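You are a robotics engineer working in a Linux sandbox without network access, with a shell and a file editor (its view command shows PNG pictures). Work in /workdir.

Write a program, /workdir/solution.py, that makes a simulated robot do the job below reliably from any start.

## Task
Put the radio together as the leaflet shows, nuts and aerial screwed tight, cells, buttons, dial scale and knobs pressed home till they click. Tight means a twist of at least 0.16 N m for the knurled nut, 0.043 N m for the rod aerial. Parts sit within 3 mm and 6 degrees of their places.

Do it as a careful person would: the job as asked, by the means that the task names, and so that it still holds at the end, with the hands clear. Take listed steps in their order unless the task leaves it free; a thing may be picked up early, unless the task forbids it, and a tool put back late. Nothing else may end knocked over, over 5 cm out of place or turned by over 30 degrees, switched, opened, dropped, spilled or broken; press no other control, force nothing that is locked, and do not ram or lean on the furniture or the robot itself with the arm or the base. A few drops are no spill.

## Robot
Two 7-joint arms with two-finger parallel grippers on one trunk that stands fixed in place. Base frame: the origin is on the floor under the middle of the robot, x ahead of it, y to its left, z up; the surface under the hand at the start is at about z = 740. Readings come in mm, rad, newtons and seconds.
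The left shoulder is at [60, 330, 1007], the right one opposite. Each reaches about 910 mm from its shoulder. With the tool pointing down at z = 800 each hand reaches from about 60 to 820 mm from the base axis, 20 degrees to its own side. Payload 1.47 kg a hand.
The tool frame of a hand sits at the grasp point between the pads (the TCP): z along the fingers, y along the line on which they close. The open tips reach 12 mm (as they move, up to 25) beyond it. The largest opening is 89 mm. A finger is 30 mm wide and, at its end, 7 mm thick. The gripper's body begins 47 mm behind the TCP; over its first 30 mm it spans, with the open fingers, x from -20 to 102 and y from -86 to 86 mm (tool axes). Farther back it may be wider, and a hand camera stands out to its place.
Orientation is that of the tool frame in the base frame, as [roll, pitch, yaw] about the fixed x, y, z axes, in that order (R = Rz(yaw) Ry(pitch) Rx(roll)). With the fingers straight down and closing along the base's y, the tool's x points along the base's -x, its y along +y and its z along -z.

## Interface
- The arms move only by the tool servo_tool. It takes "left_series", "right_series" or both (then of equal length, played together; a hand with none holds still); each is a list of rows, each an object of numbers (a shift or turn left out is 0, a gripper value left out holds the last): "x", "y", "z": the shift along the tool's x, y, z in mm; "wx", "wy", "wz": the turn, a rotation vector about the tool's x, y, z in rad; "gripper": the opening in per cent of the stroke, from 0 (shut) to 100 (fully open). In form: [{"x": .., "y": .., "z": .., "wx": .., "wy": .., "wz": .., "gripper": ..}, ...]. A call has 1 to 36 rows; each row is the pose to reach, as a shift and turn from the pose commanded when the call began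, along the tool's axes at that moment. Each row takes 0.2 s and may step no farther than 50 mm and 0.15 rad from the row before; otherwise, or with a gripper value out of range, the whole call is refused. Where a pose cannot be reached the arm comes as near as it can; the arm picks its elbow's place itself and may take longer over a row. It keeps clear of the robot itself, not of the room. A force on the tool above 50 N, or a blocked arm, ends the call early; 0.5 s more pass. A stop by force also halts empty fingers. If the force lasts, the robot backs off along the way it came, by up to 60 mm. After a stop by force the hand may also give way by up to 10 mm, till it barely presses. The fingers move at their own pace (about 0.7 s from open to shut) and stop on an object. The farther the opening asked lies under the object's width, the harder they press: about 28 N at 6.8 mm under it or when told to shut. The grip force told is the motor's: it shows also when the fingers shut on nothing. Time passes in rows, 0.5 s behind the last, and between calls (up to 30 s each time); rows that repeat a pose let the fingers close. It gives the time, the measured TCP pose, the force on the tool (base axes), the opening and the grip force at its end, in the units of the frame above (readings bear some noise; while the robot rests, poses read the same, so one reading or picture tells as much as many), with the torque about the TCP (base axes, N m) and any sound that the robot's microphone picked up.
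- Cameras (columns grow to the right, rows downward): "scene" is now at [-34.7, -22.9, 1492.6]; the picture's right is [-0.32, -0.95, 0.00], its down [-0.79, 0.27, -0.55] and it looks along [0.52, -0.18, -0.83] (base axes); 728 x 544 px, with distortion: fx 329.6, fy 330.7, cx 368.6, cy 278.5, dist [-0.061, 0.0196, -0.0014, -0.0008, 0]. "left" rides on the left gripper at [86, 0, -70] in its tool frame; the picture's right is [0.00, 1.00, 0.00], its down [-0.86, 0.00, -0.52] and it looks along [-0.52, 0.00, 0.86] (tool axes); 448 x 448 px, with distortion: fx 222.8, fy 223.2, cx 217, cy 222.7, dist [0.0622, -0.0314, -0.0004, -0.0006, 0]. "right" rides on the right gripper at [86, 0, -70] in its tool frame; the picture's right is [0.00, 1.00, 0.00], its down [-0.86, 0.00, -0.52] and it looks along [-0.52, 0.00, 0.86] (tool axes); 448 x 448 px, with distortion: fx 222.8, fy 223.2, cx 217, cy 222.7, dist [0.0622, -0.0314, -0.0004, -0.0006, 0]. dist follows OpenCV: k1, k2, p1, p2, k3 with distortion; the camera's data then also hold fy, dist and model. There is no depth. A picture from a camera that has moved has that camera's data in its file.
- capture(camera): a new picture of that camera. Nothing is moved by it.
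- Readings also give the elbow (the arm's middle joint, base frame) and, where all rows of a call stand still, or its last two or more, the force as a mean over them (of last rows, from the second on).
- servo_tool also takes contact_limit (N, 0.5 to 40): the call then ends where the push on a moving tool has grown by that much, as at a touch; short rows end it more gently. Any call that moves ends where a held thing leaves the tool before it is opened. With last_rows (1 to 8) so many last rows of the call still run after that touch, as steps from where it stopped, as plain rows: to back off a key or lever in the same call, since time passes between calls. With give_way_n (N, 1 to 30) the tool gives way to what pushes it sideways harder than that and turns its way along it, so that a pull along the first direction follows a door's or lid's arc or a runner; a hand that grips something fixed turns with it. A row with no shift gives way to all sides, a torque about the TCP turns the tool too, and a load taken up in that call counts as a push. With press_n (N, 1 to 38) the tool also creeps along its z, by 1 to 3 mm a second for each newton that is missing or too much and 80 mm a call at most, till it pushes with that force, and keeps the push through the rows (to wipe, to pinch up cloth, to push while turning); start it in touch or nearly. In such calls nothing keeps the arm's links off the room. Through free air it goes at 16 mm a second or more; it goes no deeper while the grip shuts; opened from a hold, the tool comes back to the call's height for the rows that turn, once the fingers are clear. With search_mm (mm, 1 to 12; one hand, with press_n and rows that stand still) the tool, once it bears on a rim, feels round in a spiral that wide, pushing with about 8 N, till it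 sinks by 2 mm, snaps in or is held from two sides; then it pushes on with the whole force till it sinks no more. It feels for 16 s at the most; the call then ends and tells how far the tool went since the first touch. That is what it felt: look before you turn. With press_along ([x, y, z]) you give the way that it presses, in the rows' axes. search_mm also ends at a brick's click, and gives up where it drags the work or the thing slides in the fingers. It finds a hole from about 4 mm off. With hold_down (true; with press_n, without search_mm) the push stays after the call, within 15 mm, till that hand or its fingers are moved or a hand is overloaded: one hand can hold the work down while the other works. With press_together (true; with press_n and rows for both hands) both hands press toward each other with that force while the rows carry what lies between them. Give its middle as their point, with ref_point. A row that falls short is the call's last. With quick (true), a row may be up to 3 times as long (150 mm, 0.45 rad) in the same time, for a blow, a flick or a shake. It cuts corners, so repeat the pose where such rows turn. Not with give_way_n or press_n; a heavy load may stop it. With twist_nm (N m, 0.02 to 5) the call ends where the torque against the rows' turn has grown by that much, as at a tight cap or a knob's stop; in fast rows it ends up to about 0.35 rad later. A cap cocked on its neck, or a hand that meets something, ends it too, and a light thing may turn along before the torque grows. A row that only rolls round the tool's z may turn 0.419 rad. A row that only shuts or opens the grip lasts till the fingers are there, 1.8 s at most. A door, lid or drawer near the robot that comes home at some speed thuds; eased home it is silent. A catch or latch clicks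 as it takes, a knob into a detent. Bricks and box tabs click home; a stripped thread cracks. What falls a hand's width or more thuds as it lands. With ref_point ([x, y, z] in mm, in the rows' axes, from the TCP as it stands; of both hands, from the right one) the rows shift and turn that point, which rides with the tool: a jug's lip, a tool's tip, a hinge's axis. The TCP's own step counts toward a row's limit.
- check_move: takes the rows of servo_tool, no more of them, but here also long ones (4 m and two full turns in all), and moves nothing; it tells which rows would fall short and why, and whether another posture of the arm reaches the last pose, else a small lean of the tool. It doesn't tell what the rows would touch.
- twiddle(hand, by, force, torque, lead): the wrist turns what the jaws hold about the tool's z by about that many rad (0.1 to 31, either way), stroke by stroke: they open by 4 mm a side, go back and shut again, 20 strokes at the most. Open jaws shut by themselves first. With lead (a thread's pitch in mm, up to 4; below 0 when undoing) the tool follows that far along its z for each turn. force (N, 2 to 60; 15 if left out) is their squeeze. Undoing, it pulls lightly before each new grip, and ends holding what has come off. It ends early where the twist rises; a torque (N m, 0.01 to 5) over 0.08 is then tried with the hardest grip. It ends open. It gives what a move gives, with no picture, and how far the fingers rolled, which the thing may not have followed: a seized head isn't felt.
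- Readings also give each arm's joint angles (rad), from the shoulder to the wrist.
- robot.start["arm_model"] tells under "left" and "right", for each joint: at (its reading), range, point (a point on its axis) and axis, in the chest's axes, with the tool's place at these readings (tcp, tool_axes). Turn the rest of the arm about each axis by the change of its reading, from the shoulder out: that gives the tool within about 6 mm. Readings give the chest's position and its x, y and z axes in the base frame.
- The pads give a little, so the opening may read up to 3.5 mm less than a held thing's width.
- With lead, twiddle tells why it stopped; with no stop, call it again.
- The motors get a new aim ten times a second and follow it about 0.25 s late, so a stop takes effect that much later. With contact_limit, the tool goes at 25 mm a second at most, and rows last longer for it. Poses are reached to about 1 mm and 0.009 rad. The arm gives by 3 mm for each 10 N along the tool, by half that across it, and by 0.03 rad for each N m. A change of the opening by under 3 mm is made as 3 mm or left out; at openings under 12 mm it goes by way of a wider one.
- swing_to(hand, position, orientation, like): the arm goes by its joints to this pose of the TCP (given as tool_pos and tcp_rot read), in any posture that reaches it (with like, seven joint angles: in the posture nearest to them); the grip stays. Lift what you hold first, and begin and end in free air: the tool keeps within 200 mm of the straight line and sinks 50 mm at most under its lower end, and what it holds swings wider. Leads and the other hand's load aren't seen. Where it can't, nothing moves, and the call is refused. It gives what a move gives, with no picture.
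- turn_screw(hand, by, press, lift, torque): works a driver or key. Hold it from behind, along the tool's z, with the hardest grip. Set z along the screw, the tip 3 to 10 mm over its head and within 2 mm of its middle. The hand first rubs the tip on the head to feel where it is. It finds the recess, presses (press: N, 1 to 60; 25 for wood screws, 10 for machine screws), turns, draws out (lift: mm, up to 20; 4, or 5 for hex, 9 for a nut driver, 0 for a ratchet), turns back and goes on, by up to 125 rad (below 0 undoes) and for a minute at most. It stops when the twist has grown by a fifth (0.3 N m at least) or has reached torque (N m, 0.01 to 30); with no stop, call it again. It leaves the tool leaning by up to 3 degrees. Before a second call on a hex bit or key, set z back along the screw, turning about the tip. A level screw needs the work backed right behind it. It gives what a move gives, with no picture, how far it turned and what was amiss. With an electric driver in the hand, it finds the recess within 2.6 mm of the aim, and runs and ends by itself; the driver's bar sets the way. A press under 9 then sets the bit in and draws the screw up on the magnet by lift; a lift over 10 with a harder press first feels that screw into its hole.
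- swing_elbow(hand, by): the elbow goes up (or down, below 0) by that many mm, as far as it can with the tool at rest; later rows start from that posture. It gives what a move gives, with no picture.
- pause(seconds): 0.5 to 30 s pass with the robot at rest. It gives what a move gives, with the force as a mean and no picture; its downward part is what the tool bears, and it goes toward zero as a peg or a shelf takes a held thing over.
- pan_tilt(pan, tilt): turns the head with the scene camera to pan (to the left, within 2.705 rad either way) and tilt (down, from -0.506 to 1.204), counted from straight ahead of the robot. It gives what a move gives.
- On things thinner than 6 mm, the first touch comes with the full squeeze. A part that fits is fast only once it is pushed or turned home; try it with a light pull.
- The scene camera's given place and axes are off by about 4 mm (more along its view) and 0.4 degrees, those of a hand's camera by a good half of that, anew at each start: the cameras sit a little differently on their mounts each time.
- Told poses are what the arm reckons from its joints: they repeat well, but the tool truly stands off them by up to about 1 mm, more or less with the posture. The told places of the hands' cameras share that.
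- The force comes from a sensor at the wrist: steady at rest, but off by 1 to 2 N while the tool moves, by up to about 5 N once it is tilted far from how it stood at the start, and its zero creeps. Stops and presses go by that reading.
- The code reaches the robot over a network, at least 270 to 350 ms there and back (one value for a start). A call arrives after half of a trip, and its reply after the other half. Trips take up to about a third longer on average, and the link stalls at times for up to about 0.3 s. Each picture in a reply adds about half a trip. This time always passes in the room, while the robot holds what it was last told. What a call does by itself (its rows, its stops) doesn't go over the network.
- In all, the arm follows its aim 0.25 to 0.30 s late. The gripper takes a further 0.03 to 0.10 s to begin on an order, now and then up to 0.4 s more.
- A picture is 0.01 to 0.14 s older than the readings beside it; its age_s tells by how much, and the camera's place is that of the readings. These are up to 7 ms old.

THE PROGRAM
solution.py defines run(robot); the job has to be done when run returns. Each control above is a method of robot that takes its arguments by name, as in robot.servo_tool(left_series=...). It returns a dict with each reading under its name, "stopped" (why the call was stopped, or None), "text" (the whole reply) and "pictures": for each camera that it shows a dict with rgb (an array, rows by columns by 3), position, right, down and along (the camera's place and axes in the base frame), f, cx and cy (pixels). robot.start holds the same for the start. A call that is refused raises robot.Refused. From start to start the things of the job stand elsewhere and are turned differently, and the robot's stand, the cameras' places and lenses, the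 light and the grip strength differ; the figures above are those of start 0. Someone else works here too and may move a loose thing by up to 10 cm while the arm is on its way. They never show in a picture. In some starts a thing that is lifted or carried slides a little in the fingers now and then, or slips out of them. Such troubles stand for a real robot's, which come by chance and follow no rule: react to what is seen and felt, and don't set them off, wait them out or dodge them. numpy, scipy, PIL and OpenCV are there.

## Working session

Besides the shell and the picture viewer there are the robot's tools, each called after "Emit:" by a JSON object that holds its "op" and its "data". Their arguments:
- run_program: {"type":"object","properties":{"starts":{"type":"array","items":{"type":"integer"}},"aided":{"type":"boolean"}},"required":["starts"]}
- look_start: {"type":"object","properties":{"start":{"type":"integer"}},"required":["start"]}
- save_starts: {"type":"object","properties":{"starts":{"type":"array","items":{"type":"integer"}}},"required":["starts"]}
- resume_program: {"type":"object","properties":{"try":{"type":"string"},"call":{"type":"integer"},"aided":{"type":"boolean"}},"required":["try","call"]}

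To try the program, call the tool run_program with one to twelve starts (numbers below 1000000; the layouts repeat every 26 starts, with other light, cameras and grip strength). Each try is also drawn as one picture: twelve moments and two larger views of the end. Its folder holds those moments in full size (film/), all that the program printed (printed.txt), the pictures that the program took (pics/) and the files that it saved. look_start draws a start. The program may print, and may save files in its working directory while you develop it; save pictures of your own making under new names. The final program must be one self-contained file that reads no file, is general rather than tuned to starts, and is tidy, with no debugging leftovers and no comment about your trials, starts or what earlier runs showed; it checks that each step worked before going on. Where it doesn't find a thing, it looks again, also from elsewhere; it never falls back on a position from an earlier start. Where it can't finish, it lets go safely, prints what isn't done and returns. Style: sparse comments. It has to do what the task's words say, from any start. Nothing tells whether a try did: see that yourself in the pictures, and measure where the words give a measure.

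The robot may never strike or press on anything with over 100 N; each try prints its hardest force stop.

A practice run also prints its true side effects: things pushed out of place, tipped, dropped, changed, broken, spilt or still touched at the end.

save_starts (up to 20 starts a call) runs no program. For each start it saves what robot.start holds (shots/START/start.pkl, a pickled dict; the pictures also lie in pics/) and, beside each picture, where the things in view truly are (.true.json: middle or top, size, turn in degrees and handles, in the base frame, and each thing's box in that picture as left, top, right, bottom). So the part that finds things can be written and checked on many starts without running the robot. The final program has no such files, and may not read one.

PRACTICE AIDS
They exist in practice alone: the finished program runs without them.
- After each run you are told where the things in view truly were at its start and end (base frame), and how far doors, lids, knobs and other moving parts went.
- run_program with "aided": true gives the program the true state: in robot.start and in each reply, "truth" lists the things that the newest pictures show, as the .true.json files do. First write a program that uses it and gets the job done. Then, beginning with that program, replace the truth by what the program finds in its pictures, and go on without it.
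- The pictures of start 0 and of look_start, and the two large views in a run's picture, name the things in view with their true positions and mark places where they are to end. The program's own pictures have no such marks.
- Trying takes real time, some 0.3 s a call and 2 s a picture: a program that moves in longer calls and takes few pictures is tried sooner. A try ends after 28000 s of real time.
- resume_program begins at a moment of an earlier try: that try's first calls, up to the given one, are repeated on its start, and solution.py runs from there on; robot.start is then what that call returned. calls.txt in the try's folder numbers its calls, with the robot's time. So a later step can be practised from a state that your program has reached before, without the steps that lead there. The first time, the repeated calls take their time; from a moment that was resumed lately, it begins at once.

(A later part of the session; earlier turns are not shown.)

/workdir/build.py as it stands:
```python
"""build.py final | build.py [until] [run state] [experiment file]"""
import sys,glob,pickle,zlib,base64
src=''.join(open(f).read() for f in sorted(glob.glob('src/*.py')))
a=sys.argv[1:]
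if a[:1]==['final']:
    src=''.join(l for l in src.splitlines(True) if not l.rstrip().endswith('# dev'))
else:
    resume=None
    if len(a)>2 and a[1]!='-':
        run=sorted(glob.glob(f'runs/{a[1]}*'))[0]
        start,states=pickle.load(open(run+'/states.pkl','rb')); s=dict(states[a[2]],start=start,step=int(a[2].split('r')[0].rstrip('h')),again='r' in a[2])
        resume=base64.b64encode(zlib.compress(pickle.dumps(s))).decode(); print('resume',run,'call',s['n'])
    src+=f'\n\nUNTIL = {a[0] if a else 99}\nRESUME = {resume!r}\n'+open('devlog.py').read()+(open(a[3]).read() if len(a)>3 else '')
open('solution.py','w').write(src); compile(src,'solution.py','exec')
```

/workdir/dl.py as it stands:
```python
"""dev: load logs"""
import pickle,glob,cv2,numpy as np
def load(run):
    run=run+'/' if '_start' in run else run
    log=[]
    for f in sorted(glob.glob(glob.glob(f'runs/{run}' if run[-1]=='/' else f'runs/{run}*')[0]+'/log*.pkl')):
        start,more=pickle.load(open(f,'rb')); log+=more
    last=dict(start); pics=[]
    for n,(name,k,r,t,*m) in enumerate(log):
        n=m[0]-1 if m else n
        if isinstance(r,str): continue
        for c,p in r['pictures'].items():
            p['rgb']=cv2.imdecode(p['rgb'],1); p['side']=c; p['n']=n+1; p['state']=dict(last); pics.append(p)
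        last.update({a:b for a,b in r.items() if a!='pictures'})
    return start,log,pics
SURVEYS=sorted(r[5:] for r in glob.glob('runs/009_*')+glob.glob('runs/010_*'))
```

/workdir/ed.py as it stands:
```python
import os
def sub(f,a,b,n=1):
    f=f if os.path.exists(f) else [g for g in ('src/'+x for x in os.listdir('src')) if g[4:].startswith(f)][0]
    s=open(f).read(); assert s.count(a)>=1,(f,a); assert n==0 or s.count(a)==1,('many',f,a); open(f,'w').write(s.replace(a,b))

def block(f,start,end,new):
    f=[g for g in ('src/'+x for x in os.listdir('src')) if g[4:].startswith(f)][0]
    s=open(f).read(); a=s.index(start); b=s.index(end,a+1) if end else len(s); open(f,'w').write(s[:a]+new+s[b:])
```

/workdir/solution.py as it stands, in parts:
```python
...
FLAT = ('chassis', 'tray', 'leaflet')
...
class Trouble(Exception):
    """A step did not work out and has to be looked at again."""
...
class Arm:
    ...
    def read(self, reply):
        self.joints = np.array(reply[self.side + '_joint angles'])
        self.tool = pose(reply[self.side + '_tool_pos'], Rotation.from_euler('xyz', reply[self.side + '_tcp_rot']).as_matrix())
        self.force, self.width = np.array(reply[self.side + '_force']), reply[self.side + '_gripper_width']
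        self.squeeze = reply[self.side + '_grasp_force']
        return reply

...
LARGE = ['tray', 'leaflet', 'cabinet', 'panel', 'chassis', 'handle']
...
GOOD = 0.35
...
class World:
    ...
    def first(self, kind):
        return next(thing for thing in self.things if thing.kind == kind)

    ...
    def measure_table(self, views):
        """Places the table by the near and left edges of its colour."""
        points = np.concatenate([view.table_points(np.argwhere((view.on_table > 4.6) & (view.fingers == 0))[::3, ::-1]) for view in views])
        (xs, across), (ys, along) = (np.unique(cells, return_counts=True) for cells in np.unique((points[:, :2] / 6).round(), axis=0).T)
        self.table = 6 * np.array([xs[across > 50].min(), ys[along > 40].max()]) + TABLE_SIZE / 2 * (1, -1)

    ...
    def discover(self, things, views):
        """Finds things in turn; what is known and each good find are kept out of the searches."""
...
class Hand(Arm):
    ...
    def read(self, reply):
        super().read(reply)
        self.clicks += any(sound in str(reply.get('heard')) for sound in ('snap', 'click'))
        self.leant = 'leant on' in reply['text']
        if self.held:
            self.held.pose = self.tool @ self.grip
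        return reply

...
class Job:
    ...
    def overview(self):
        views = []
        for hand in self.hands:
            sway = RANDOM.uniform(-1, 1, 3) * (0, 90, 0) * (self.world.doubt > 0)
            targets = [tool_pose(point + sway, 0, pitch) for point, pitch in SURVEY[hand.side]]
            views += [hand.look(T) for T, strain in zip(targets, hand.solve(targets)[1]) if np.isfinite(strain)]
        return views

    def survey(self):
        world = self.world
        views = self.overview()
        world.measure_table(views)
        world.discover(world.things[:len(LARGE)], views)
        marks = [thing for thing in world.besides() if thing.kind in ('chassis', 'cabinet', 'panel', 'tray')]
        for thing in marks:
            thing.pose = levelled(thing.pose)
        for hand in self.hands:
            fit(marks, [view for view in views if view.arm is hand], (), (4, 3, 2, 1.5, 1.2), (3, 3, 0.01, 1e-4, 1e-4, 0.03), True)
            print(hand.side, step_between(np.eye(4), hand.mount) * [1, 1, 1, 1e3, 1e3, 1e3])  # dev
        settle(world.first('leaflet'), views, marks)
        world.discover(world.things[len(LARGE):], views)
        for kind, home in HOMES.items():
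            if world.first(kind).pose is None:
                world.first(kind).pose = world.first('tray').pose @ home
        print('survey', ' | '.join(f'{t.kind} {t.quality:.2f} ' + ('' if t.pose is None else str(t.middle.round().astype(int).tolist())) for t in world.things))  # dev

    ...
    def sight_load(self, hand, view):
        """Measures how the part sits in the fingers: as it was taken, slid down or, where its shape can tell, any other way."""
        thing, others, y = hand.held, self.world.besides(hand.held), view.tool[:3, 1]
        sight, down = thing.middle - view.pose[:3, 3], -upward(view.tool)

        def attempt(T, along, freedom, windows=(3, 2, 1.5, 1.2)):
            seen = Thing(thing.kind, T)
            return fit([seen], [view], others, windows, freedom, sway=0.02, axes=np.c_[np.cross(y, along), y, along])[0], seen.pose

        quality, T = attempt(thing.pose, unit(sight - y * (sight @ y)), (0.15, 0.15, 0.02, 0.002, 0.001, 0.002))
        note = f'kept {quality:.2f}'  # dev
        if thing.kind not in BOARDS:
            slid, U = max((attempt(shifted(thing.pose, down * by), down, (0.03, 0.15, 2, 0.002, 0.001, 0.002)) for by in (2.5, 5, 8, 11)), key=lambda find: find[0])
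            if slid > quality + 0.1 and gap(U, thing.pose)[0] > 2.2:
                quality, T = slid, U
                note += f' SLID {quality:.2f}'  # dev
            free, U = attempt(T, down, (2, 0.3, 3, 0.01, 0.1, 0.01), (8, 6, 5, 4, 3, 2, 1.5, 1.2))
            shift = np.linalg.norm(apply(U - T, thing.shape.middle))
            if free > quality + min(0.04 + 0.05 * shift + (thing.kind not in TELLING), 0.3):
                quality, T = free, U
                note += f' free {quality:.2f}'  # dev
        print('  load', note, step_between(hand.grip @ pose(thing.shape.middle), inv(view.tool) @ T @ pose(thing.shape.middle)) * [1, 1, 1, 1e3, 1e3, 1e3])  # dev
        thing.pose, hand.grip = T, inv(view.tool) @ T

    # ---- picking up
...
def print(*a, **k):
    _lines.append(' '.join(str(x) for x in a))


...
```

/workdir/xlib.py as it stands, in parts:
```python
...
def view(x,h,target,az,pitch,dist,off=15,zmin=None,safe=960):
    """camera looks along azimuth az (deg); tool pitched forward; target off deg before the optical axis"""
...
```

```bash
cd /workdir && python3 - <<'E'
from ed import *
sub('40',"        self.squeeze = reply[self.side + '_grasp_force']\n","")
sub('90',"""        thing.pose, hand.grip = T, inv(view.tool) @ T
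""","""        if thing.kind in ('cabinet', 'panel') and quality < GOOD and self.world.doubt < 1:
            hand.askew = True
            raise Trouble(f'the {thing.kind} does not sit in the fingers as it should')
        thing.pose, hand.grip = T, inv(view.tool) @ T
""")
sub('90',"""        views = self.overview()
        world.measure_table(views)
        world.discover(world.things[:len(LARGE)], views)
""","""        for attempt in range(3):
            world.doubt = attempt
            views = self.overview()
            world.measure_table(views)
            world.discover(world.things[:len(LARGE)], views)
            missing = [kind for kind in FLAT if world.first(kind).pose is None]
            if not missing:
                break
        else:
            raise Trouble(f'the {missing[0]} is nowhere to be seen')
""")
E
python3 build.py final && wc solution.py && python3 - <<'E'
import ast,re,collections
s=open('/workdir/solution.py').read(); t=ast.parse(s)
words=collections.Counter(re.findall(r'[A-Za-z_][A-Za-z_0-9]*',s))
defs=set()
for n in ast.walk(t):
    if isinstance(n,(ast.FunctionDef,ast.ClassDef)): defs.add(n.name)
    if isinstance(n,ast.Attribute) and isinstance(n.ctx,ast.Store): defs.add(n.attr)
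for n in t.body:
    if isinstance(n,ast.Assign):
        for m in ast.walk(n):
            if isinstance(m,ast.Name) and isinstance(m.ctx,ast.Store): defs.add(m.id)
print('unused', [d for d in defs if words[d]<2])
loads={n.attr for n in ast.walk(t) if isinstance(n,ast.Attribute) and isinstance(n.ctx,ast.Load)}
print('attrs never read',{n.attr for n in ast.walk(t) if isinstance(n,ast.Attribute) and isinstance(n.ctx,ast.Store)}-loads)
for f in ast.walk(t):
    if isinstance(f,ast.FunctionDef):
        st={n.id for n in ast.walk(f) if isinstance(n,ast.Name) and isinstance(n.ctx,ast.Store)}|{a.arg for a in f.args.args}
        ld={n.id for n in ast.walk(f) if isinstance(n,ast.Name) and isinstance(n.ctx,ast.Load)}
        if st-ld-{'_','self'}: print(f.name, st-ld-{'_','self'})
print('max line',max(map(len,s.splitlines())))
for i,l in enumerate(s.splitlines()):
    if '#' in l or 'print' in l or 'open(' in l: print(i+1,l.strip()[:170])
print([m.start() for m in re.finditer(r'\n\n\n\n',s)])
E
```

```text
  2026  14246 111929 solution.py
unused ['edge_ends', 'edge_share', 'run']
attrs never read {'edge_share', 'edge_ends'}
calibrate {'quality'}
hand_over {'quality'}
max line 198
11 # Millimetres and radians throughout; a pose is a 4 x 4 matrix.
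72 # Colours relative to the table top, as logarithms: brightness, red and blue over green; then their spreads
73 # in brightness, saturation and hue.
88 # ---------------------------------------------------------------- shapes
197 # ---------------------------------------------------------------- the kit
198 # A part's frame has x along its length, y toward the radio's back and z up as it rests on the table.
290 # What is left out of searches, and what is taken for background, where that is not simply the thing's shape.
302 ALOFT = TABLE + 10  # ground above this is the radio
303 # A patch that is red, unlike its twin half a turn away: its points, the way it faces and the redness that parts the two.
306 # Components on a board's front that tell which way round it is: x, z and colour.
309 # The ways in which a part can lie on the table, each as its direction that then points up.
340 # ---------------------------------------------------------------- arms
460 # ---------------------------------------------------------------- seeing
514 self.blank = (smooth.max(2) > 240) | (np.abs(self.colours - (-1.1, 0, 0)) < (0.35, 0.06, 0.06)).all(2)  # glare or deep shade
878 # ---------------------------------------------------------------- what lies where
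1045 # ---------------------------------------------------------------- hands
1310 # ---------------------------------------------------------------- the leaflet
1325 # Parts that are large enough for both hands at once: lying the wrong way, they are turned in the air.
1328 # Where a part can be pinched to move it about: the middle, the closing axis, the width and how deep the tips may go.
1430 # ---------------------------------------------------------------- the job
1452 # ---- looking
1593 # ---- picking up
1708 # It is not to roll toward the table's near edge.
1792 # ---- putting in
1912 # Bearing down keeps the radio from turning along.
1955 # ---- the whole job
1982 print(f'{step.kind}: {trouble}')
2013 print(trouble)
2023 print(trouble)
2026 print('Not done: ' + ', '.join(missing) if missing else 'The radio is put together.')
[2964]
```

```bash
cd /workdir && python3 - <<'E'
import glob
fs=sorted(glob.glob('src/*.py'))
for f in fs:
    s=open(f).read().strip('\n')+('\n' if f==fs[-1] else '\n\n\n'); open(f,'w').write(s)
s=open(fs[0]).read()
open(fs[0],'w').write('''"""Puts the radio kit together in the leaflet's order.

Parts are found by fitting their shapes to the hand cameras' pictures, lowered into place by feel, and checked
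by depth and sight, by their click or by their twist. A step that goes wrong is looked at afresh and tried again."""

'''+s)
E
python3 build.py final && rm -r tmp/src_037 && cp -r src tmp/src_037 && head -12 solution.py && tail -16 solution.py && python3 -c "import solution" && grep -c "dev" solution.py; md5sum solution.py
```

```text
"""Puts the radio kit together in the leaflet's order.

Parts are found by fitting their shapes to the hand cameras' pictures, lowered into place by feel, and checked
by depth and sight, by their click or by their twist. A step that goes wrong is looked at afresh and tried again."""

import collections
import functools
import itertools

import cv2
import numpy as np
from numpy.linalg import inv
                hand.rest()
            except Trouble as trouble:
                print(trouble)


def run(robot):
    job = Job(robot)
    try:
        job.prepare()
        for step in job.steps:
            job.do(step)
    except Trouble as trouble:
        print(trouble)
    job.withdraw()
    missing = [step.kind for step in job.steps if not step.done]
    print('Not done: ' + ', '.join(missing) if missing else 'The radio is put together.')
0
7d8f964e74ab28e0354c3342d5cbe863  solution.py
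```

Emit:
{"op": "run_program", "data": {"starts": [52,54,55,56,57,58,59,60,65]}}

```text
start 52: the program ran to its end; ended at 2984 s after 1536 calls; force stops 0; side effects: none; picture: runs/037_start52/film.png
truly, at the start (base frame, mm): radio chassis middle [556.0, -286.0, 796.0], turned -90.0 degrees; transformer middle [701.0, 112.0, 755.0], turned -24.0 degrees; square speaker middle [278.0, -59.0, 750.0], turned -140.0 degrees; amplifier board middle [654.0, -13.0, 783.0], turned -90.0 degrees; tuner board middle [655.0, -89.0, 778.0], turned -90.0 degrees; ferrite rod middle [534.0, 65.0, 754.0], turned -90.0 degrees; radio cabinet middle [683.0, -545.0, 784.0], turned -123.0 degrees; control panel middle [489.0, -553.0, 750.0], turned 86.0 degrees; carrying handle middle [645.0, -295.0, 758.0], turned -90.0 degrees; radio cell middle [759.0, 71.0, 753.0], turned 39.0 degrees; radio cell middle [374.0, 96.0, 753.0], turned 59.0 degrees; radio cell middle [620.0, 113.0, 761.0], turned -40.0 degrees; knurled nut middle [710.0, -271.0, 746.0], turned 161.0 degrees; knurled nut middle [405.0, -104.0, 746.0], turned 156.0 degrees; red band button middle [602.0, -67.0, 754.0], turned -171.0 degrees; blue band button middle [460.0, -216.0, 746.0], turned -106.0 degrees
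truly, at the end (base frame, mm): radio chassis middle [556.0, -286.0, 796.0], turned -90.0 degrees; transformer middle [701.0, 112.0, 755.0], turned -24.0 degrees; square speaker middle [278.0, -59.0, 750.0], turned -140.0 degrees; amplifier board middle [654.0, -13.0, 783.0], turned -90.0 degrees; tuner board middle [655.0, -89.0, 778.0], turned -90.0 degrees; ferrite rod middle [534.0, 65.0, 754.0], turned -90.0 degrees; radio cabinet middle [742.0, -564.0, 784.0], turned -123.0 degrees; control panel middle [331.0, -450.0, 750.0], turned 60.0 degrees; carrying handle middle [645.0, -295.0, 758.0], turned -90.0 degrees; radio cell middle [759.0, 71.0, 753.0], turned 39.0 degrees; radio cell middle [374.0, 96.0, 753.0], turned 59.0 degrees; radio cell middle [620.0, 113.0, 761.0], turned -40.0 degrees; knurled nut middle [710.0, -271.0, 746.0], turned 161.0 degrees; knurled nut middle [405.0, -104.0, 746.0], turned 156.0 degrees; red band button middle [602.0, -67.0, 754.0], turned -171.0 degrees; blue band button middle [460.0, -216.0, 746.0], turned -106.0 degrees
transformer: the fingers found 0.0 mm, not the transformer
transformer: no hand can get at the transformer
transformer: no hand can get at the transformer
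transformer: no hand can get at the transformer
transformer: the transformer does not stay in sight
transformer: no hand can get at the transformer
transformer: no hand can get at the transformer
transformer: the transformer does not stay in sight
transformer: no hand can get at the transformer
transformer: no hand can get at the transformer
transformer: no hand can get at the transformer
transformer: no hand can get at the transformer
the transformer could not be fitted
Not done: transformer, speaker, amplifier, tuner, cell, cell, cell, rod, cabinet, panel, handle, nut, nut, red button, yellow button, blue button, dial scale, volume knob, tuning knob, aerial

start 54: the program ran to its end; ended at 1490 s after 651 calls; force stops 0; side effects: none; picture: runs/037_start54/film.png
truly, at the start (base frame, mm): radio chassis middle [501.0, -410.0, 796.0], turned -136.0 degrees; transformer middle [425.0, -288.0, 751.0], turned -162.0 degrees; square speaker middle [738.0, 25.0, 750.0], turned 171.0 degrees; amplifier board middle [654.0, -63.0, 783.0], turned -90.0 degrees; tuner board middle [655.0, -139.0, 778.0], turned -90.0 degrees; ferrite rod middle [590.0, -97.0, 754.0], turned 123.0 degrees; radio cabinet middle [764.0, -614.0, 784.0], turned -153.0 degrees; control panel middle [515.0, -677.0, 750.0], turned -174.0 degrees; carrying handle middle [647.0, -429.0, 758.0], turned -97.0 degrees; radio cell middle [572.0, 57.0, 761.0], turned 12.0 degrees; radio cell middle [537.0, 142.0, 753.0], turned -81.0 degrees; radio cell middle [704.0, 108.0, 753.0], turned -43.0 degrees; knurled nut middle [713.0, -351.0, 746.0], turned -113.0 degrees; knurled nut middle [329.0, -208.0, 746.0], turned 90.0 degrees; red band button middle [602.0, -186.0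, 754.0], turned 52.0 degrees; yellow band button middle [691.0, -239.0, 746.0], turned 46.0 degrees
truly, at the end (base frame, mm): radio chassis middle [493.0, -411.0, 796.0], turned -136.0 degrees; square speaker middle [503.0, -367.0, 780.0], turned 44.0 degrees; amplifier board middle [460.0, -432.0, 786.0], turned -136.0 degrees; radio cabinet middle [492.0, -411.0, 790.0], turned -136.0 degrees; control panel middle [492.0, -411.0, 839.0], turned -136.0 degrees; carrying handle middle [492.0, -412.0, 856.0], turned 44.0 degrees; radio cell middle [472.0, -466.0, 764.0], turned -136.0 degrees; knurled nut middle [547.0, -359.0, 848.0], turned -172.0 degrees; knurled nut middle [439.0, -463.0, 848.0], turned -117.0 degrees; red band button middle [551.0, -394.0, 845.0], turned -13.0 degrees; blue band button middle [514.0, -430.0, 845.0], turned -156.0 degrees; volume knob middle [516.0, -349.0, 847.0], turned 53.0 degrees; tuning knob middle [430.0, -432.0, 847.0], turned -34.0 degrees; dial scale middle [473.0, -391.0, 850.0], turned -136.0 degrees; rod aerial middle [481.0, -462.0, 895.0], turned -111.0 degrees; battery carton middle [455.0, 468.0, 748.0], turned -95.0 degrees
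The radio is put together.

start 55: the program ran to its end; ended at 1576 s after 695 calls; force stops 0; side effects: none; picture: runs/037_start55/film.png
truly, at the start (base frame, mm): radio chassis middle [529.0, -405.0, 796.0], turned -86.0 degrees; transformer middle [701.0, -392.0, 751.0], turned -133.0 degrees; square speaker middle [551.0, 13.0, 758.0], turned -154.0 degrees; amplifier board middle [654.0, -113.0, 783.0], turned -90.0 degrees; tuner board middle [655.0, -189.0, 778.0], turned -90.0 degrees; ferrite rod middle [798.0, -27.0, 746.0], turned 81.0 degrees; radio cabinet middle [704.0, -672.0, 784.0], turned -103.0 degrees; control panel middle [387.0, -711.0, 750.0], turned 10.0 degrees; carrying handle middle [645.0, -467.0, 758.0], turned -78.0 degrees; radio cell middle [752.0, -46.0, 753.0], turned 101.0 degrees; radio cell middle [316.0, 10.0, 753.0], turned 7.0 degrees; radio cell middle [535.0, -265.0, 761.0], turned 149.0 degrees; knurled nut middle [478.0, -95.0, 754.0], turned 171.0 degrees; knurled nut middle [404.0, -195.0, 746.0], turned 49.0 degrees; red band button middle [381.0, -22.0, 746.0], turned -15.0 degrees; yellow band button middle [405.0, 37.0, 746.0], turned -32.0 degrees
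truly, at the end (base frame, mm): radio chassis middle [529.0, -407.0, 796.0], turned -88.0 degrees; square speaker middle [503.0, -369.0, 780.0], turned -178.0 degrees; radio cabinet middle [530.0, -407.0, 790.0], turned -88.0 degrees; control panel middle [529.0, -407.0, 839.0], turned -88.0 degrees; carrying handle middle [530.0, -407.0, 856.0], turned -88.0 degrees; radio cell middle [556.0, -459.0, 764.0], turned -88.0 degrees; knurled nut middle [532.0, -481.0, 848.0], turned 107.0 degrees; knurled nut middle [527.0, -332.0, 848.0], turned 30.0 degrees; red band button middle [557.0, -352.0, 845.0], turned -56.0 degrees; yellow band button middle [557.0, -378.0, 845.0], turned -85.0 degrees; volume knob middle [499.0, -348.0, 847.0], turned -68.0 degrees; tuning knob middle [503.0, -468.0, 847.0], turned -2.0 degrees; dial scale middle [501.0, -408.0, 850.0], turned -88.0 degrees; rod aerial middle [560.0, -450.0, 895.0], turned -110.0 degrees; battery carton middle [455.0, 418.0, 748.0], turned -95.0 degrees; brown return box right front ear middle [438.0, 515.0, 741.0], turned to -0.0 degrees (shut 90.0, open 0.0)
truly, parts that move: brown return box right front ear turns from 90 (shut) to 0 (open) degrees: -0 at the start, -0 to -0 on the way, -0 at the end
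The radio is put together.

start 56: the program ran to its end; ended at 1567 s after 687 calls; force stops 0; side effects: none; picture: runs/037_start56/film.png
truly, at the start (base frame, mm): radio chassis middle [552.0, -323.0, 796.0], turned -77.0 degrees; transformer middle [627.0, 58.0, 759.0], turned 24.0 degrees; square speaker middle [568.0, 41.0, 761.0], turned 81.0 degrees; amplifier board middle [654.0, -13.0, 783.0], turned -90.0 degrees; tuner board middle [655.0, -89.0, 778.0], turned -90.0 degrees; ferrite rod middle [505.0, 214.0, 746.0], turned 106.0 degrees; radio cabinet middle [632.0, -569.0, 784.0], turned -9.0 degrees; control panel middle [338.0, -487.0, 750.0], turned 80.0 degrees; carrying handle middle [359.0, -329.0, 758.0], turned 12.0 degrees; radio cell middle [364.0, 141.0, 753.0], turned -173.0 degrees; radio cell middle [715.0, -311.0, 753.0], turned -63.0 degrees; radio cell middle [285.0, -129.0, 753.0], turned -127.0 degrees; knurled nut middle [818.0, -60.0, 746.0], turned -162.0 degrees; knurled nut middle [772.0, -93.0, 746.0], turned 133.0 degrees; red band button middle [575.0, -120.0, 754.0], turned -179.0 degrees; yellow band button middle [285.0, 46.0, 746.0], turned -171.0 degrees
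truly, at the end (base frame, mm): radio chassis middle [550.0, -326.0, 796.0], turned -81.0 degrees; square speaker middle [520.0, -292.0, 780.0], turned 99.0 degrees; amplifier board middle [549.0, -365.0, 786.0], turned -81.0 degrees; tuner board middle [525.0, -371.0, 781.0], turned -81.0 degrees; radio cabinet middle [551.0, -325.0, 790.0], turned -81.0 degrees; control panel middle [551.0, -325.0, 839.0], turned -81.0 degrees; carrying handle middle [551.0, -326.0, 856.0], turned -81.0 degrees; radio cell middle [584.0, -374.0, 764.0], turned -81.0 degrees; knurled nut middle [563.0, -400.0, 848.0], turned -55.0 degrees; knurled nut middle [538.0, -252.0, 848.0], turned -106.0 degrees; red band button middle [571.0, -267.0, 845.0], turned 146.0 degrees; yellow band button middle [575.0, -293.0, 845.0], turned 135.0 degrees; blue band button middle [579.0, -319.0, 845.0], turned -92.0 degrees; volume knob middle [513.0, -271.0, 847.0], turned -160.0 degrees; tuning knob middle [533.0, -389.0, 847.0], turned -37.0 degrees; dial scale middle [523.0, -330.0, 850.0], turned -81.0 degrees
The radio is put together.

start 57: the program ran to its end; ended at 1533 s after 679 calls; force stops 0; side effects: none; picture: runs/037_start57/film.png
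truly, at the start (base frame, mm): radio chassis middle [419.0, -288.0, 796.0], turned -67.0 degrees; transformer middle [732.0, 83.0, 751.0], turned 26.0 degrees; square speaker middle [360.0, 96.0, 750.0], turned -112.0 degrees; amplifier board middle [654.0, -13.0, 783.0], turned -90.0 degrees; tuner board middle [655.0, -89.0, 778.0], turned -90.0 degrees; ferrite rod middle [804.0, 28.0, 746.0], turned -160.0 degrees; radio cabinet middle [703.0, -617.0, 784.0], turned 100.0 degrees; control panel middle [431.0, -552.0, 750.0], turned -156.0 degrees; carrying handle middle [645.0, -295.0, 758.0], turned -90.0 degrees; radio cell middle [529.0, -120.0, 761.0], turned -35.0 degrees; radio cell middle [700.0, -281.0, 753.0], turned -56.0 degrees; radio cell middle [376.0, -142.0, 753.0], turned 52.0 degrees; knurled nut middle [364.0, -74.0, 746.0], turned 111.0 degrees; knurled nut middle [320.0, -127.0, 746.0], turned 157.0 degrees; red band button middle [460.0, 113.0, 754.0], turned -85.0 degrees; yellow band button middle [538.0, -344.0, 746.0], turned -47.0 degrees
truly, at the end (base frame, mm): radio chassis middle [414.0, -288.0, 796.0], turned -69.0 degrees; square speaker middle [377.0, -262.0, 780.0], turned 21.0 degrees; radio cabinet middle [414.0, -288.0, 790.0], turned -69.0 degrees; control panel middle [414.0, -288.0, 839.0], turned -69.0 degrees; carrying handle middle [414.0, -288.0, 856.0], turned 111.0 degrees; knurled nut middle [441.0, -358.0, 848.0], turned 54.0 degrees; knurled nut middle [387.0, -218.0, 848.0], turned 115.0 degrees; red band button middle [422.0, -227.0, 845.0], turned -129.0 degrees; yellow band button middle [432.0, -252.0, 845.0], turned -25.0 degrees; blue band button middle [441.0, -276.0, 845.0], turned -151.0 degrees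; volume knob middle [367.0, -242.0, 847.0], turned -53.0 degrees; tuning knob middle [409.0, -354.0, 847.0], turned -64.0 degrees; dial scale middle [388.0, -298.0, 850.0], turned -70.0 degrees; rod aerial middle [457.0, -319.0, 895.0], turned -108.0 degrees; battery carton middle [455.0, 518.0, 748.0], turned -95.0 degrees; brown return box right front ear middle [438.0, 615.0, 741.0], turned to -0.0 degrees (shut 90.0, open 0.0)
truly, parts that move: brown return box right front ear turns from 90 (shut) to 0 (open) degrees: -0 at the start, -0 to -0 on the way, -0 at the end
cell: the fingers found 0.0 mm, not the cell
panel: the panel has slipped out of the right hand
The radio is put together.

start 58: the program ran to its end; ended at 1607 s after 707 calls; force stops 0; side effects: none; picture: runs/037_start58/film.png
truly, at the start (base frame, mm): radio chassis middle [537.0, -304.0, 796.0], turned -84.0 degrees; transformer middle [765.0, 36.0, 751.0], turned 123.0 degrees; square speaker middle [591.0, -129.0, 761.0], turned -171.0 degrees; amplifier board middle [654.0, -13.0, 783.0], turned -90.0 degrees; tuner board middle [655.0, -89.0, 778.0], turned -90.0 degrees; ferrite rod middle [411.0, -3.0, 749.0], turned 30.0 degrees; radio cabinet middle [722.0, -603.0, 784.0], turned 86.0 degrees; control panel middle [466.0, -537.0, 750.0], turned 15.0 degrees; carrying handle middle [664.0, -340.0, 758.0], turned 73.0 degrees; radio cell middle [828.0, 43.0, 753.0], turned -83.0 degrees; radio cell middle [421.0, 170.0, 753.0], turned -74.0 degrees; radio cell middle [393.0, 62.0, 753.0], turned 172.0 degrees; knurled nut middle [586.0, -42.0, 754.0], turned 101.0 degrees; knurled nut middle [324.0, -200.0, 746.0], turned -97.0 degrees; red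 band button middle [658.0, 185.0, 746.0], turned -40.0 degrees; yellow band button middle [481.0, -128.0, 754.0], turned 13.0 degrees
truly, at the end (base frame, mm): radio chassis middle [532.0, -304.0, 796.0], turned -87.0 degrees; radio cabinet middle [532.0, -304.0, 790.0], turned -87.0 degrees; control panel middle [532.0, -304.0, 839.0], turned -87.0 degrees; carrying handle middle [533.0, -304.0, 856.0], turned -88.0 degrees; knurled nut middle [536.0, -379.0, 848.0], turned 52.0 degrees; knurled nut middle [529.0, -229.0, 848.0], turned -130.0 degrees; red band button middle [559.0, -249.0, 845.0], turned -114.0 degrees; volume knob middle [501.0, -245.0, 847.0], turned 137.0 degrees; tuning knob middle [507.0, -365.0, 847.0], turned 136.0 degrees; dial scale middle [504.0, -305.0, 850.0], turned -87.0 degrees; rod aerial middle [563.0, -346.0, 895.0], turned -105.0 degrees; battery carton middle [455.0, 518.0, 748.0], turned -95.0 degrees; brown return box right front ear middle [438.0, 615.0, 741.0], turned to -0.0 degrees (shut 90.0, open 0.0); earphone case middle [580.0, 513.0, 750.0], turned -90.0 degrees; brown return box right side middle [528.0, 615.0, 741.0], turned to 0.0 degrees (shut 90.0, open 0.0); brown return box inner wall middle [390.0, 728.0, 741.0], turned to 0.0 degrees (shut 90.0, open 0.0)
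truly, parts that move: brown return box right front ear turns from 90 (shut) to 0 (open) degrees: -0 at the start, -0 to -0 on the way, -0 at the end; brown return box right side turns from 90 (shut) to 0 (open) degrees: 0 at the start, 0 to 0 on the way, 0 at the end; brown return box inner wall turns from 90 (shut) to 0 (open) degrees: 0 at the start, 0 to 0 on the way, 0 at the end
The radio is put together.

start 59: the program ran to its end; ended at 1551 s after 647 calls; force stops 0; side effects: none; picture: runs/037_start59/film.png
truly, at the start (base frame, mm): radio chassis middle [443.0, -304.0, 796.0], turned 95.0 degrees; transformer middle [620.0, -26.0, 759.0], turned 87.0 degrees; square speaker middle [757.0, 74.0, 750.0], turned -121.0 degrees; amplifier board middle [654.0, -13.0, 783.0], turned -90.0 degrees; tuner board middle [655.0, -89.0, 778.0], turned -90.0 degrees; ferrite rod middle [534.0, 65.0, 754.0], turned -90.0 degrees; radio cabinet middle [699.0, -600.0, 784.0], turned 120.0 degrees; control panel middle [464.0, -510.0, 750.0], turned -49.0 degrees; carrying handle middle [659.0, -283.0, 758.0], turned -143.0 degrees; radio cell middle [623.0, 65.0, 761.0], turned 42.0 degrees; radio cell middle [560.0, 181.0, 753.0], turned 162.0 degrees; radio cell middle [595.0, -158.0, 761.0], turned -24.0 degrees; knurled nut middle [401.0, -143.0, 746.0], turned -88.0 degrees; knurled nut middle [323.0, -12.0, 746.0], turned -177.0 degrees; red band button middle [488.0, -48.0, 754.0], turned -55.0 degrees; yellow band button middle [439.0, 38.0, 748.0], turned -91.0 degrees
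truly, at the end (base frame, mm): radio chassis middle [447.0, -305.0, 796.0], turned 92.0 degrees; radio cabinet middle [447.0, -305.0, 790.0], turned 92.0 degrees; control panel middle [447.0, -306.0, 839.0], turned 92.0 degrees; carrying handle middle [447.0, -305.0, 856.0], turned 92.0 degrees; knurled nut middle [450.0, -380.0, 848.0], turned -125.0 degrees; knurled nut middle [444.0, -230.0, 848.0], turned 120.0 degrees; red band button middle [420.0, -361.0, 845.0], turned -78.0 degrees; yellow band button middle [419.0, -335.0, 845.0], turned 168.0 degrees; blue band button middle [418.0, -309.0, 845.0], turned 141.0 degrees; volume knob middle [477.0, -365.0, 847.0], turned 87.0 degrees; tuning knob middle [472.0, -245.0, 847.0], turned -127.0 degrees; dial scale middle [475.0, -305.0, 850.0], turned 92.0 degrees; rod aerial middle [416.0, -263.0, 895.0], turned -85.0 degrees; battery carton middle [455.0, 518.0, 748.0], turned -95.0 degrees; brown return box right front ear middle [438.0, 615.0, 741.0], turned to -0.0 degrees (shut 90.0, open 0.0); earphone case middle [580.0, 513.0, 750.0], turned -90.0 degrees
truly, parts that move: brown return box right front ear turns from 90 (shut) to 0 (open) degrees: -0 at the start, -0 to -0 on the way, -0 at the end
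The radio is put together.

start 60: the program ran to its end; ended at 1551 s after 673 calls; force stops 0; side effects: none; picture: runs/037_start60/film.png
truly, at the start (base frame, mm): radio chassis middle [366.0, -276.0, 796.0], turned 145.0 degrees; transformer middle [427.0, 193.0, 751.0], turned -157.0 degrees; square speaker middle [672.0, 169.0, 750.0], turned -15.0 degrees; amplifier board middle [654.0, -13.0, 783.0], turned -90.0 degrees; tuner board middle [655.0, -89.0, 778.0], turned -90.0 degrees; ferrite rod middle [479.0, 41.0, 755.0], turned 17.0 degrees; radio cabinet middle [630.0, -578.0, 784.0], turned 12.0 degrees; control panel middle [426.0, -573.0, 750.0], turned 118.0 degrees; carrying handle middle [487.0, -419.0, 758.0], turned -19.0 degrees; radio cell middle [582.0, 31.0, 761.0], turned 93.0 degrees; radio cell middle [382.0, -137.0, 753.0], turned 90.0 degrees; radio cell middle [680.0, -306.0, 753.0], turned -100.0 degrees; knurled nut middle [579.0, -269.0, 746.0], turned 10.0 degrees; knurled nut middle [486.0, 90.0, 754.0], turned 145.0 degrees; red band button middle [561.0, 168.0, 746.0], turned -105.0 degrees; yellow band button middle [660.0, -208.0, 746.0], turned 10.0 degrees
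truly, at the end (base frame, mm): radio chassis middle [359.0, -274.0, 796.0], turned 145.0 degrees; radio cabinet middle [359.0, -274.0, 790.0], turned 145.0 degrees; control panel middle [359.0, -274.0, 839.0], turned 145.0 degrees; carrying handle middle [358.0, -274.0, 856.0], turned -35.0 degrees; knurled nut middle [420.0, -317.0, 848.0], turned -14.0 degrees; knurled nut middle [297.0, -231.0, 848.0], turned 102.0 degrees; red band button middle [386.0, -329.0, 845.0], turned -104.0 degrees; yellow band button middle [365.0, -313.0, 845.0], turned 13.0 degrees; blue band button middle [344.0, -298.0, 845.0], turned 86.0 degrees; volume knob middle [424.0, -286.0, 847.0], turned -83.0 degrees; tuning knob middle [326.0, -216.0, 847.0], turned -22.0 degrees; dial scale middle [375.0, -251.0, 850.0], turned 145.0 degrees; rod aerial middle [306.0, -272.0, 895.0], turned 46.0 degrees; battery carton middle [455.0, 518.0, 748.0], turned -95.0 degrees; brown return box right front ear middle [438.0, 615.0, 741.0], turned to -0.0 degrees (shut 90.0, open 0.0); earphone case middle [580.0, 513.0, 750.0], turned -90.0 degrees
truly, parts that move: brown return box right front ear turns from 90 (shut) to 0 (open) degrees: -0 at the start, -0 to -0 on the way, -0 at the end
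The radio is put together.

start 65: the program ran to its end; ended at 1711 s after 727 calls; force stops 0; side effects: none; picture: runs/037_start65/film.png
truly, at the start (base frame, mm): radio chassis middle [504.0, -333.0, 796.0], turned -158.0 degrees; transformer middle [445.0, 79.0, 751.0], turned -34.0 degrees; square speaker middle [434.0, -92.0, 750.0], turned -22.0 degrees; amplifier board middle [704.0, -63.0, 783.0], turned -90.0 degrees; tuner board middle [705.0, -139.0, 778.0], turned -90.0 degrees; ferrite rod middle [619.0, 149.0, 746.0], turned 96.0 degrees; radio cabinet middle [757.0, -619.0, 784.0], turned 21.0 degrees; control panel middle [522.0, -613.0, 750.0], turned -154.0 degrees; carrying handle middle [696.0, -332.0, 758.0], turned -100.0 degrees; radio cell middle [532.0, -186.0, 761.0], turned 132.0 degrees; radio cell middle [832.0, 15.0, 753.0], turned 74.0 degrees; radio cell middle [750.0, 90.0, 753.0], turned 8.0 degrees; knurled nut middle [661.0, -161.0, 754.0], turned 84.0 degrees; knurled nut middle [519.0, -481.0, 746.0], turned -146.0 degrees; red band button middle [626.0, -198.0, 754.0], turned 106.0 degrees; yellow band button middle [706.0, 33.0, 754.0], turned -13.0 degrees
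truly, at the end (base frame, mm): radio chassis middle [496.0, -335.0, 796.0], turned -159.0 degrees; radio cabinet middle [496.0, -336.0, 790.0], turned -159.0 degrees; control panel middle [496.0, -335.0, 839.0], turned -160.0 degrees; carrying handle middle [496.0, -335.0, 856.0], turned -160.0 degrees; knurled nut middle [426.0, -362.0, 848.0], turned 62.0 degrees; knurled nut middle [567.0, -309.0, 848.0], turned -146.0 degrees; yellow band button middle [532.0, -353.0, 845.0], turned -104.0 degrees; volume knob middle [542.0, -288.0, 847.0], turned -15.0 degrees; tuning knob middle [430.0, -330.0, 847.0], turned 109.0 degrees; dial scale middle [486.0, -309.0, 850.0], turned -159.0 degrees; rod aerial middle [465.0, -378.0, 895.0], turned -96.0 degrees; battery carton middle [505.0, 468.0, 748.0], turned -95.0 degrees; brown return box right front ear middle [488.0, 565.0, 741.0], turned to -0.0 degrees (shut 90.0, open 0.0); brown return box inner wall middle [440.0, 678.0, 741.0], turned to 0.0 degrees (shut 90.0, open 0.0); brown return box wall top middle [465.0, 678.0, 741.0], turned to -0.0 degrees (shut 90.0, open 0.0); brown return box right side middle [578.0, 565.0, 741.0], turned to 0.0 degrees (shut 90.0, open 0.0)
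truly, parts that move: brown return box right front ear turns from 90 (shut) to 0 (open) degrees: -0 at the start, -0 to -0 on the way, -0 at the end; brown return box inner wall turns from 90 (shut) to 0 (open) degrees: 0 at the start, 0 to 0 on the way, 0 at the end; brown return box wall top turns from 90 (shut) to 0 (open) degrees: -0 at the start, -0 to -0 on the way, -0 at the end; brown return box right side turns from 90 (shut) to 0 (open) degrees: 0 at the start, 0 to 0 on the way, 0 at the end
The radio is put together.
```

View /workdir/runs/037_start52/film.png

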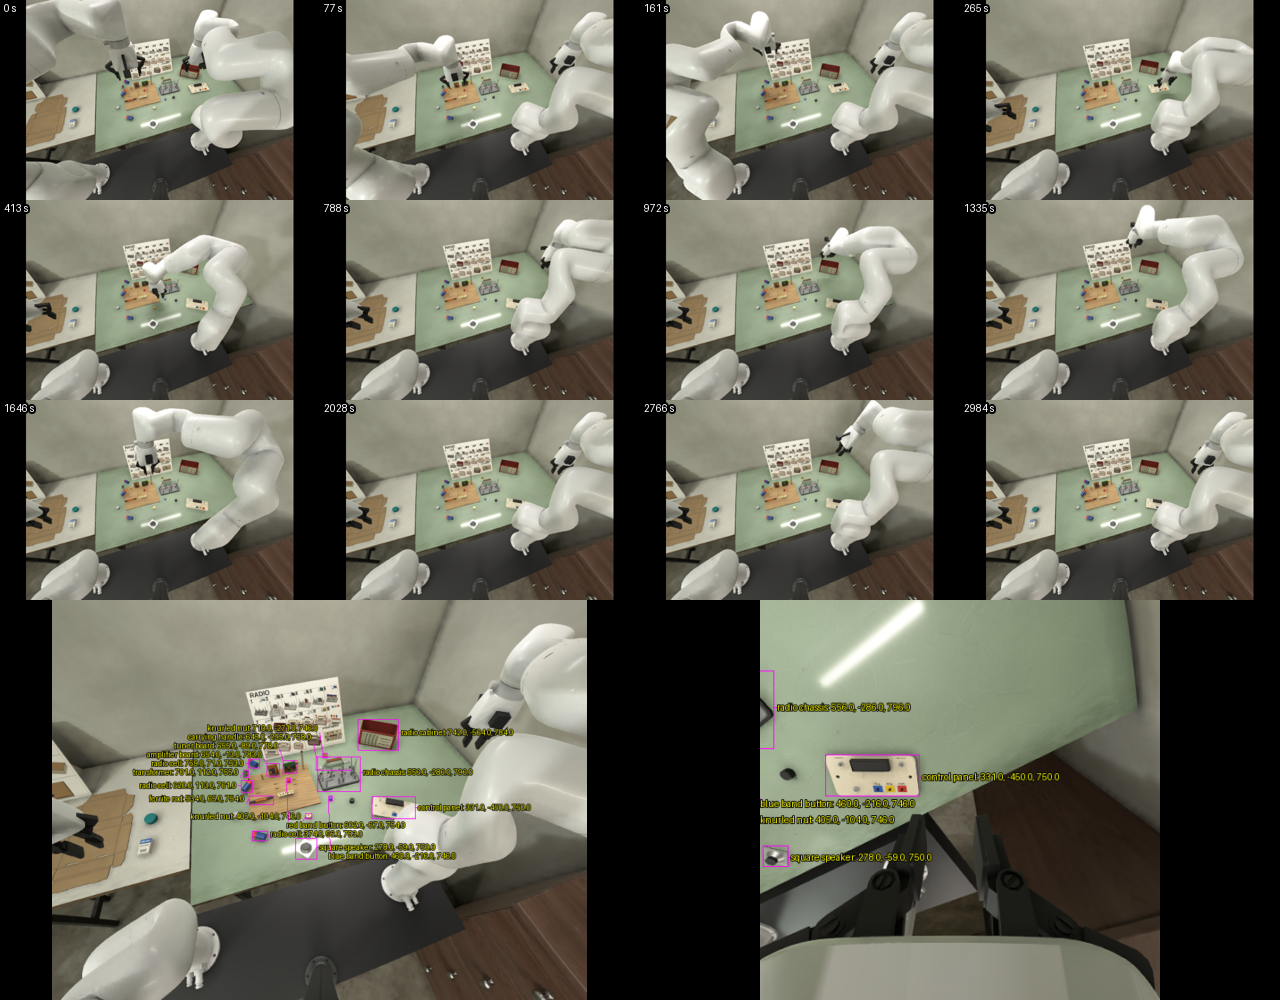

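```bash
cd /workdir; ls runs/037_start52 runs/037_start52/pics | head -60; head -70 runs/037_start52/calls.txt | cut -c1-200; cat dz.py
```

```text
runs/037_start52:
calls.txt
film
film.png
pics
printed.txt
solution.py

runs/037_start52/pics:
000_left.json
000_left.png
000_right.json
000_right.png
000_scene.json
000_scene.png
004_right.json
004_right.png
006_right.json
006_right.png
009_right.json
009_right.png
011_right.json
011_right.png
014_right.json
014_right.png
016_right.json
016_right.png
019_right.json
019_right.png
021_right.json
021_right.png
025_left.json
025_left.png
027_left.json
027_left.png
030_left.json
030_left.png
032_left.json
032_left.png
033_right.json
033_right.png
041_right.json
041_right.png
043_right.json
043_right.png
061_right.json
061_right.png
063_right.json
063_right.png
069_right.json
069_right.png
073_right.json
073_right.png
076_right.json
076_right.png
078_right.json
078_right.png
083_right.json
083_right.png
085_right.json
1 3.9 s swing_to
2 7.4 s swing_to
3 7.8 s capture
4 9.8 s swing_to
5 10.1 s capture
6 13.2 s swing_to
7 13.6 s capture
8 16.4 s swing_to
9 16.7 s capture
10 19.2 s servo_tool
11 19.5 s capture
12 21.4 s swing_to
13 21.7 s capture
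14 24.6 s swing_to
15 24.9 s capture
16 26.7 s swing_to
17 27.0 s capture
18 29.3 s swing_to
19 31.1 s swing_to
20 31.4 s capture
21 33.5 s swing_to
22 33.9 s capture
23 36.8 s swing_to
24 37.1 s capture
25 39.0 s swing_to
26 39.3 s capture
27 69.8 s capture
28 77.4 s servo_tool
29 80.5 s swing_to
30 82.7 s swing_to
31 83.7 s servo_tool
32 84.0 s capture
33 85.7 s servo_tool
34 86.0 s capture
35 88.6 s servo_tool
36 90.6 s servo_tool
37 92.3 s servo_tool
38 93.7 s servo_tool
39 95.2 s servo_tool
40 97.3 s swing_to
41 98.8 s servo_tool
42 99.8 s servo_tool
43 102.5 s servo_tool
44 104.0 s servo_tool
45 105.2 s servo_tool
46 106.5 s servo_tool
47 108.2 s swing_to
48 108.5 s capture
49 110.6 s swing_to
50 110.9 s capture
51 112.9 s servo_tool
52 115.5 s swing_to
53 118.0 s servo_tool
54 118.3 s capture
55 120.2 s servo_tool
56 122.2 s swing_to
57 123.6 s servo_tool
58 123.9 s capture
59 127.2 s servo_tool
60 127.5 s capture
61 129.4 s swing_to
62 129.7 s capture
63 132.4 s servo_tool
64 134.1 s swing_to
65 135.5 s servo_tool
66 135.8 s capture
67 139.3 s servo_tool
68 139.6 s capture
69 142.1 s servo_tool
70 144.8 s swing_to
"""dev: load the sources and logs"""
import time,json,sys,glob,pickle
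for _f in sorted(glob.glob('src/*.py')): exec(compile(open(_f).read(),_f,'exec'))
import dl
from PIL import Image
np.set_printoptions(precision=2,suppress=True,linewidth=200)
class FakeRobot:
    class Refused(Exception): pass
    def __init__(s,start): s.start=start
def views_of(run,sel=None):
    start,log,pics=dl.load(run); r=FakeRobot(start); arms={s:Arm(r,s) for s in ('left','right')}; vs=[]
    for p in pics[:sel]:
        if p['side']=='scene': continue
        a=arms[p['side']]; a.read(p['state']); v=View(a,p); v.n=p['n']; vs.append(v)
    return arms,vs
NAMES={'radio chassis':'chassis','transformer':'transformer','square speaker':'speaker','amplifier board':'amplifier','tuner board':'tuner','ferrite rod':'rod','radio cabinet':'cabinet','control panel':'panel','carrying handle':'handle','radio cell':'cell','knurled nut':'nut','red band button':'red button','yellow band button':'yellow button','blue band button':'blue button'}
def truth(s):
    out=[]
    for c in ('scene','right','left'):
        for t in json.load(open(f'shots/{s%26}/pics/000_{c}.true.json'))['things']:
            k=(NAMES.get(t['name'],t['name']),tuple(t['centre']),t['yaw'],t['tilt'])
            if k not in out: out.append(k)
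    return out
def truth_things(s,flat=True):
    out=[]
    for kind,c,yaw,tilt in truth(s):
        if flat and abs(tilt-(90 if kind=='speaker' else 0))>3.5: continue
        th=Thing(kind); R=turn(Z,yaw); th.pose=pose(c)@R@pose(-th.shape.middle); out.append(th)
    return out
def overlay(v,things,s=3,gain=1.2,pad=8,others=(),whole=False,rotate=False):
    u=[v.project(apply(t.pose,t.shape.edge[v.visible_edges(t.shape,t.pose,[o for o in (*things,*others) if o is not t])])) for t in things]
    u=np.concatenate(u) if u else np.zeros((0,2))
    if whole or not len(u): a,b=np.array([0,0]),np.array([448,400])
    else: a=np.maximum(u.min(0).astype(int)-pad,0); b=np.minimum(u.max(0).astype(int)+pad,448)
    if s>20: s=s/max(b-a)
    im=cv2.resize(v.rgb[a[1]:b[1],a[0]:b[0]],None,fx=s,fy=s,interpolation=cv2.INTER_CUBIC); im=np.clip(im*gain,0,255).astype(np.uint8)
    for q in ((u-a+.5)*s-.5): cv2.circle(im,tuple(np.round(q*16).astype(int).tolist()),int(min(12,4+3*s)),(0,255,255),-1,cv2.LINE_AA,4)
    return im[::-1,::-1] if rotate else im
def sheet(ims,out='tmp/a.png',width=1800):
    x=y=h=0;W=np.zeros((6000,width,3),np.uint8)
    for im in ims:
        im=im[:,:width]
        if x+im.shape[1]>width: x=0;y+=h+2;h=0
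        W[y:y+im.shape[0],x:x+im.shape[1]]=im; x+=im.shape[1]+2;h=max(h,im.shape[0])
    Image.fromarray(W[:y+h]).save(out)
def label(im,text):
    im=np.ascontiguousarray(im); cv2.putText(im,str(text),(2,12),0,.42,(255,0,255),1,cv2.LINE_AA); return im
def replay(run,ns):
    """views with the world and mount as they were when each was taken"""
    start,log,pics=dl.load(run); r=FakeRobot(start); w=World(); arms={s:Hand(r,s,w) for s in('left','right')}; vs=[]
    arms['left'].other,arms['right'].other=arms['right'],arms['left']
    for p in pics:
        a=arms[p['side']]
        if p['n'] in ns or a.cast is None:
            a.read(p['state']); v=View(a,p); v.n=p['n']
            if p['n'] in ns:
                vs.append(v); a.mount=p['mount']
                for t,(k,T,m) in zip(w.things,p['things']): t.pose,t.mounted=T,m
                if w.things[0].pose is not None: w.table=w.things[0].pose[:2,3]+(36,-263)
                if w.things[2].mounted and w.things[2].pose is None: w.things[4].shape=shape_of('case')
    return w,arms,vs
def restore(run,key):
    start,states=pickle.load(open(f'runs/{run}/states.pkl','rb')); s=states[key]; job=Job(FakeRobot(start)); things=job.world.things; job.world.table=s['table']
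    for th,(_,T,m,q) in zip(things,s['things']): th.pose,th.mounted,th.quality=T,m,q
    if job.world.first('cabinet').mounted: job.world.first('chassis').shape=shape_of('case')
    for st,k in zip(job.steps,s['steps']): st.thing=things[k]
    for h in job.hands: h.__dict__.update(s['hands'][h.side]); h.held=None if h.held is None else things[h.held]; h.read(s['last'])
    return job
```

```bash
cd /workdir && cat runs/037_start52/pics/004_right.json; ls runs/037_start52/pics/*.png | wc -l;  ls runs/037_start52/pics/*.png | xargs -n1 basename | sort -n | tr '\n' ' ' | sed 's/.png//g' | cut -c1-1500; ls shots | tr '\n' ' '
```

```text
{"position": [545.4, -160.3, 1060.0], "right": [-0.0022, -1.0, 0.0007], "down": [-0.8552, 0.0023, 0.5184], "along": [-0.5184, 0.0005, -0.8552], "f": 222.8, "cx": 217.0, "cy": 222.7, "fy": 223.2, "dist": [0.0622, -0.0314, -0.0004, -0.0006, 0], "model": "radial", "age_s": 0.021}443
000_left 000_right 000_scene 004_right 006_right 009_right 011_right 014_right 016_right 019_right 021_right 025_left 027_left 030_left 032_left 033_right 041_right 043_right 061_right 063_right 069_right 073_right 076_right 078_right 083_right 085_right 091_left 096_left 101_left 105_left 111_right 116_right 121_right 127_right 129_right 135_right 137_right 140_right 144_right 146_right 149_right 151_right 152_right 158_right 160_right 177_right 179_right 182_right 184_right 189_right 193_right 195_right 200_right 204_right 206_right 208_right 213_right 215_right 220_left 224_left 229_left 233_left 239_right 243_right 247_right 250_right 254_right 256_right 258_right 260_right 270_right 273_right 276_right 277_right 283_right 286_right 291_right 295_right 299_right 303_right 305_right 309_right 313_right 315_right 317_right 322_right 326_right 331_left 335_left 339_left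 342_left 348_right 352_right 358_right 360_right 362_right 365_right 367_right 370_right 377_left 379_left 385_right 387_right 392_right 394_right 396_right 400_right 404_right 406_right 408_right 413_right 415_right 420_left 424_left 428_left 430_left 437_right 440_right 442_right 445_right 447_right 451_right 455_right 457_right 460_right 464_right 466_right 468_left 472_left 479_left 483_left 489_right 493_right 497_right 499_right 507_left 509_left 516_right 520_right 525_right 529_right 533_right 537_right 541_right 544_right 546_right 551_right 555_right 557_right 559_right 563_right 565_right 567_left 
0 1 10 11 12 13 14 15 16 17 18 19 2 20 21 22 23 24 25 3 4 5 6 7 8 9 
```

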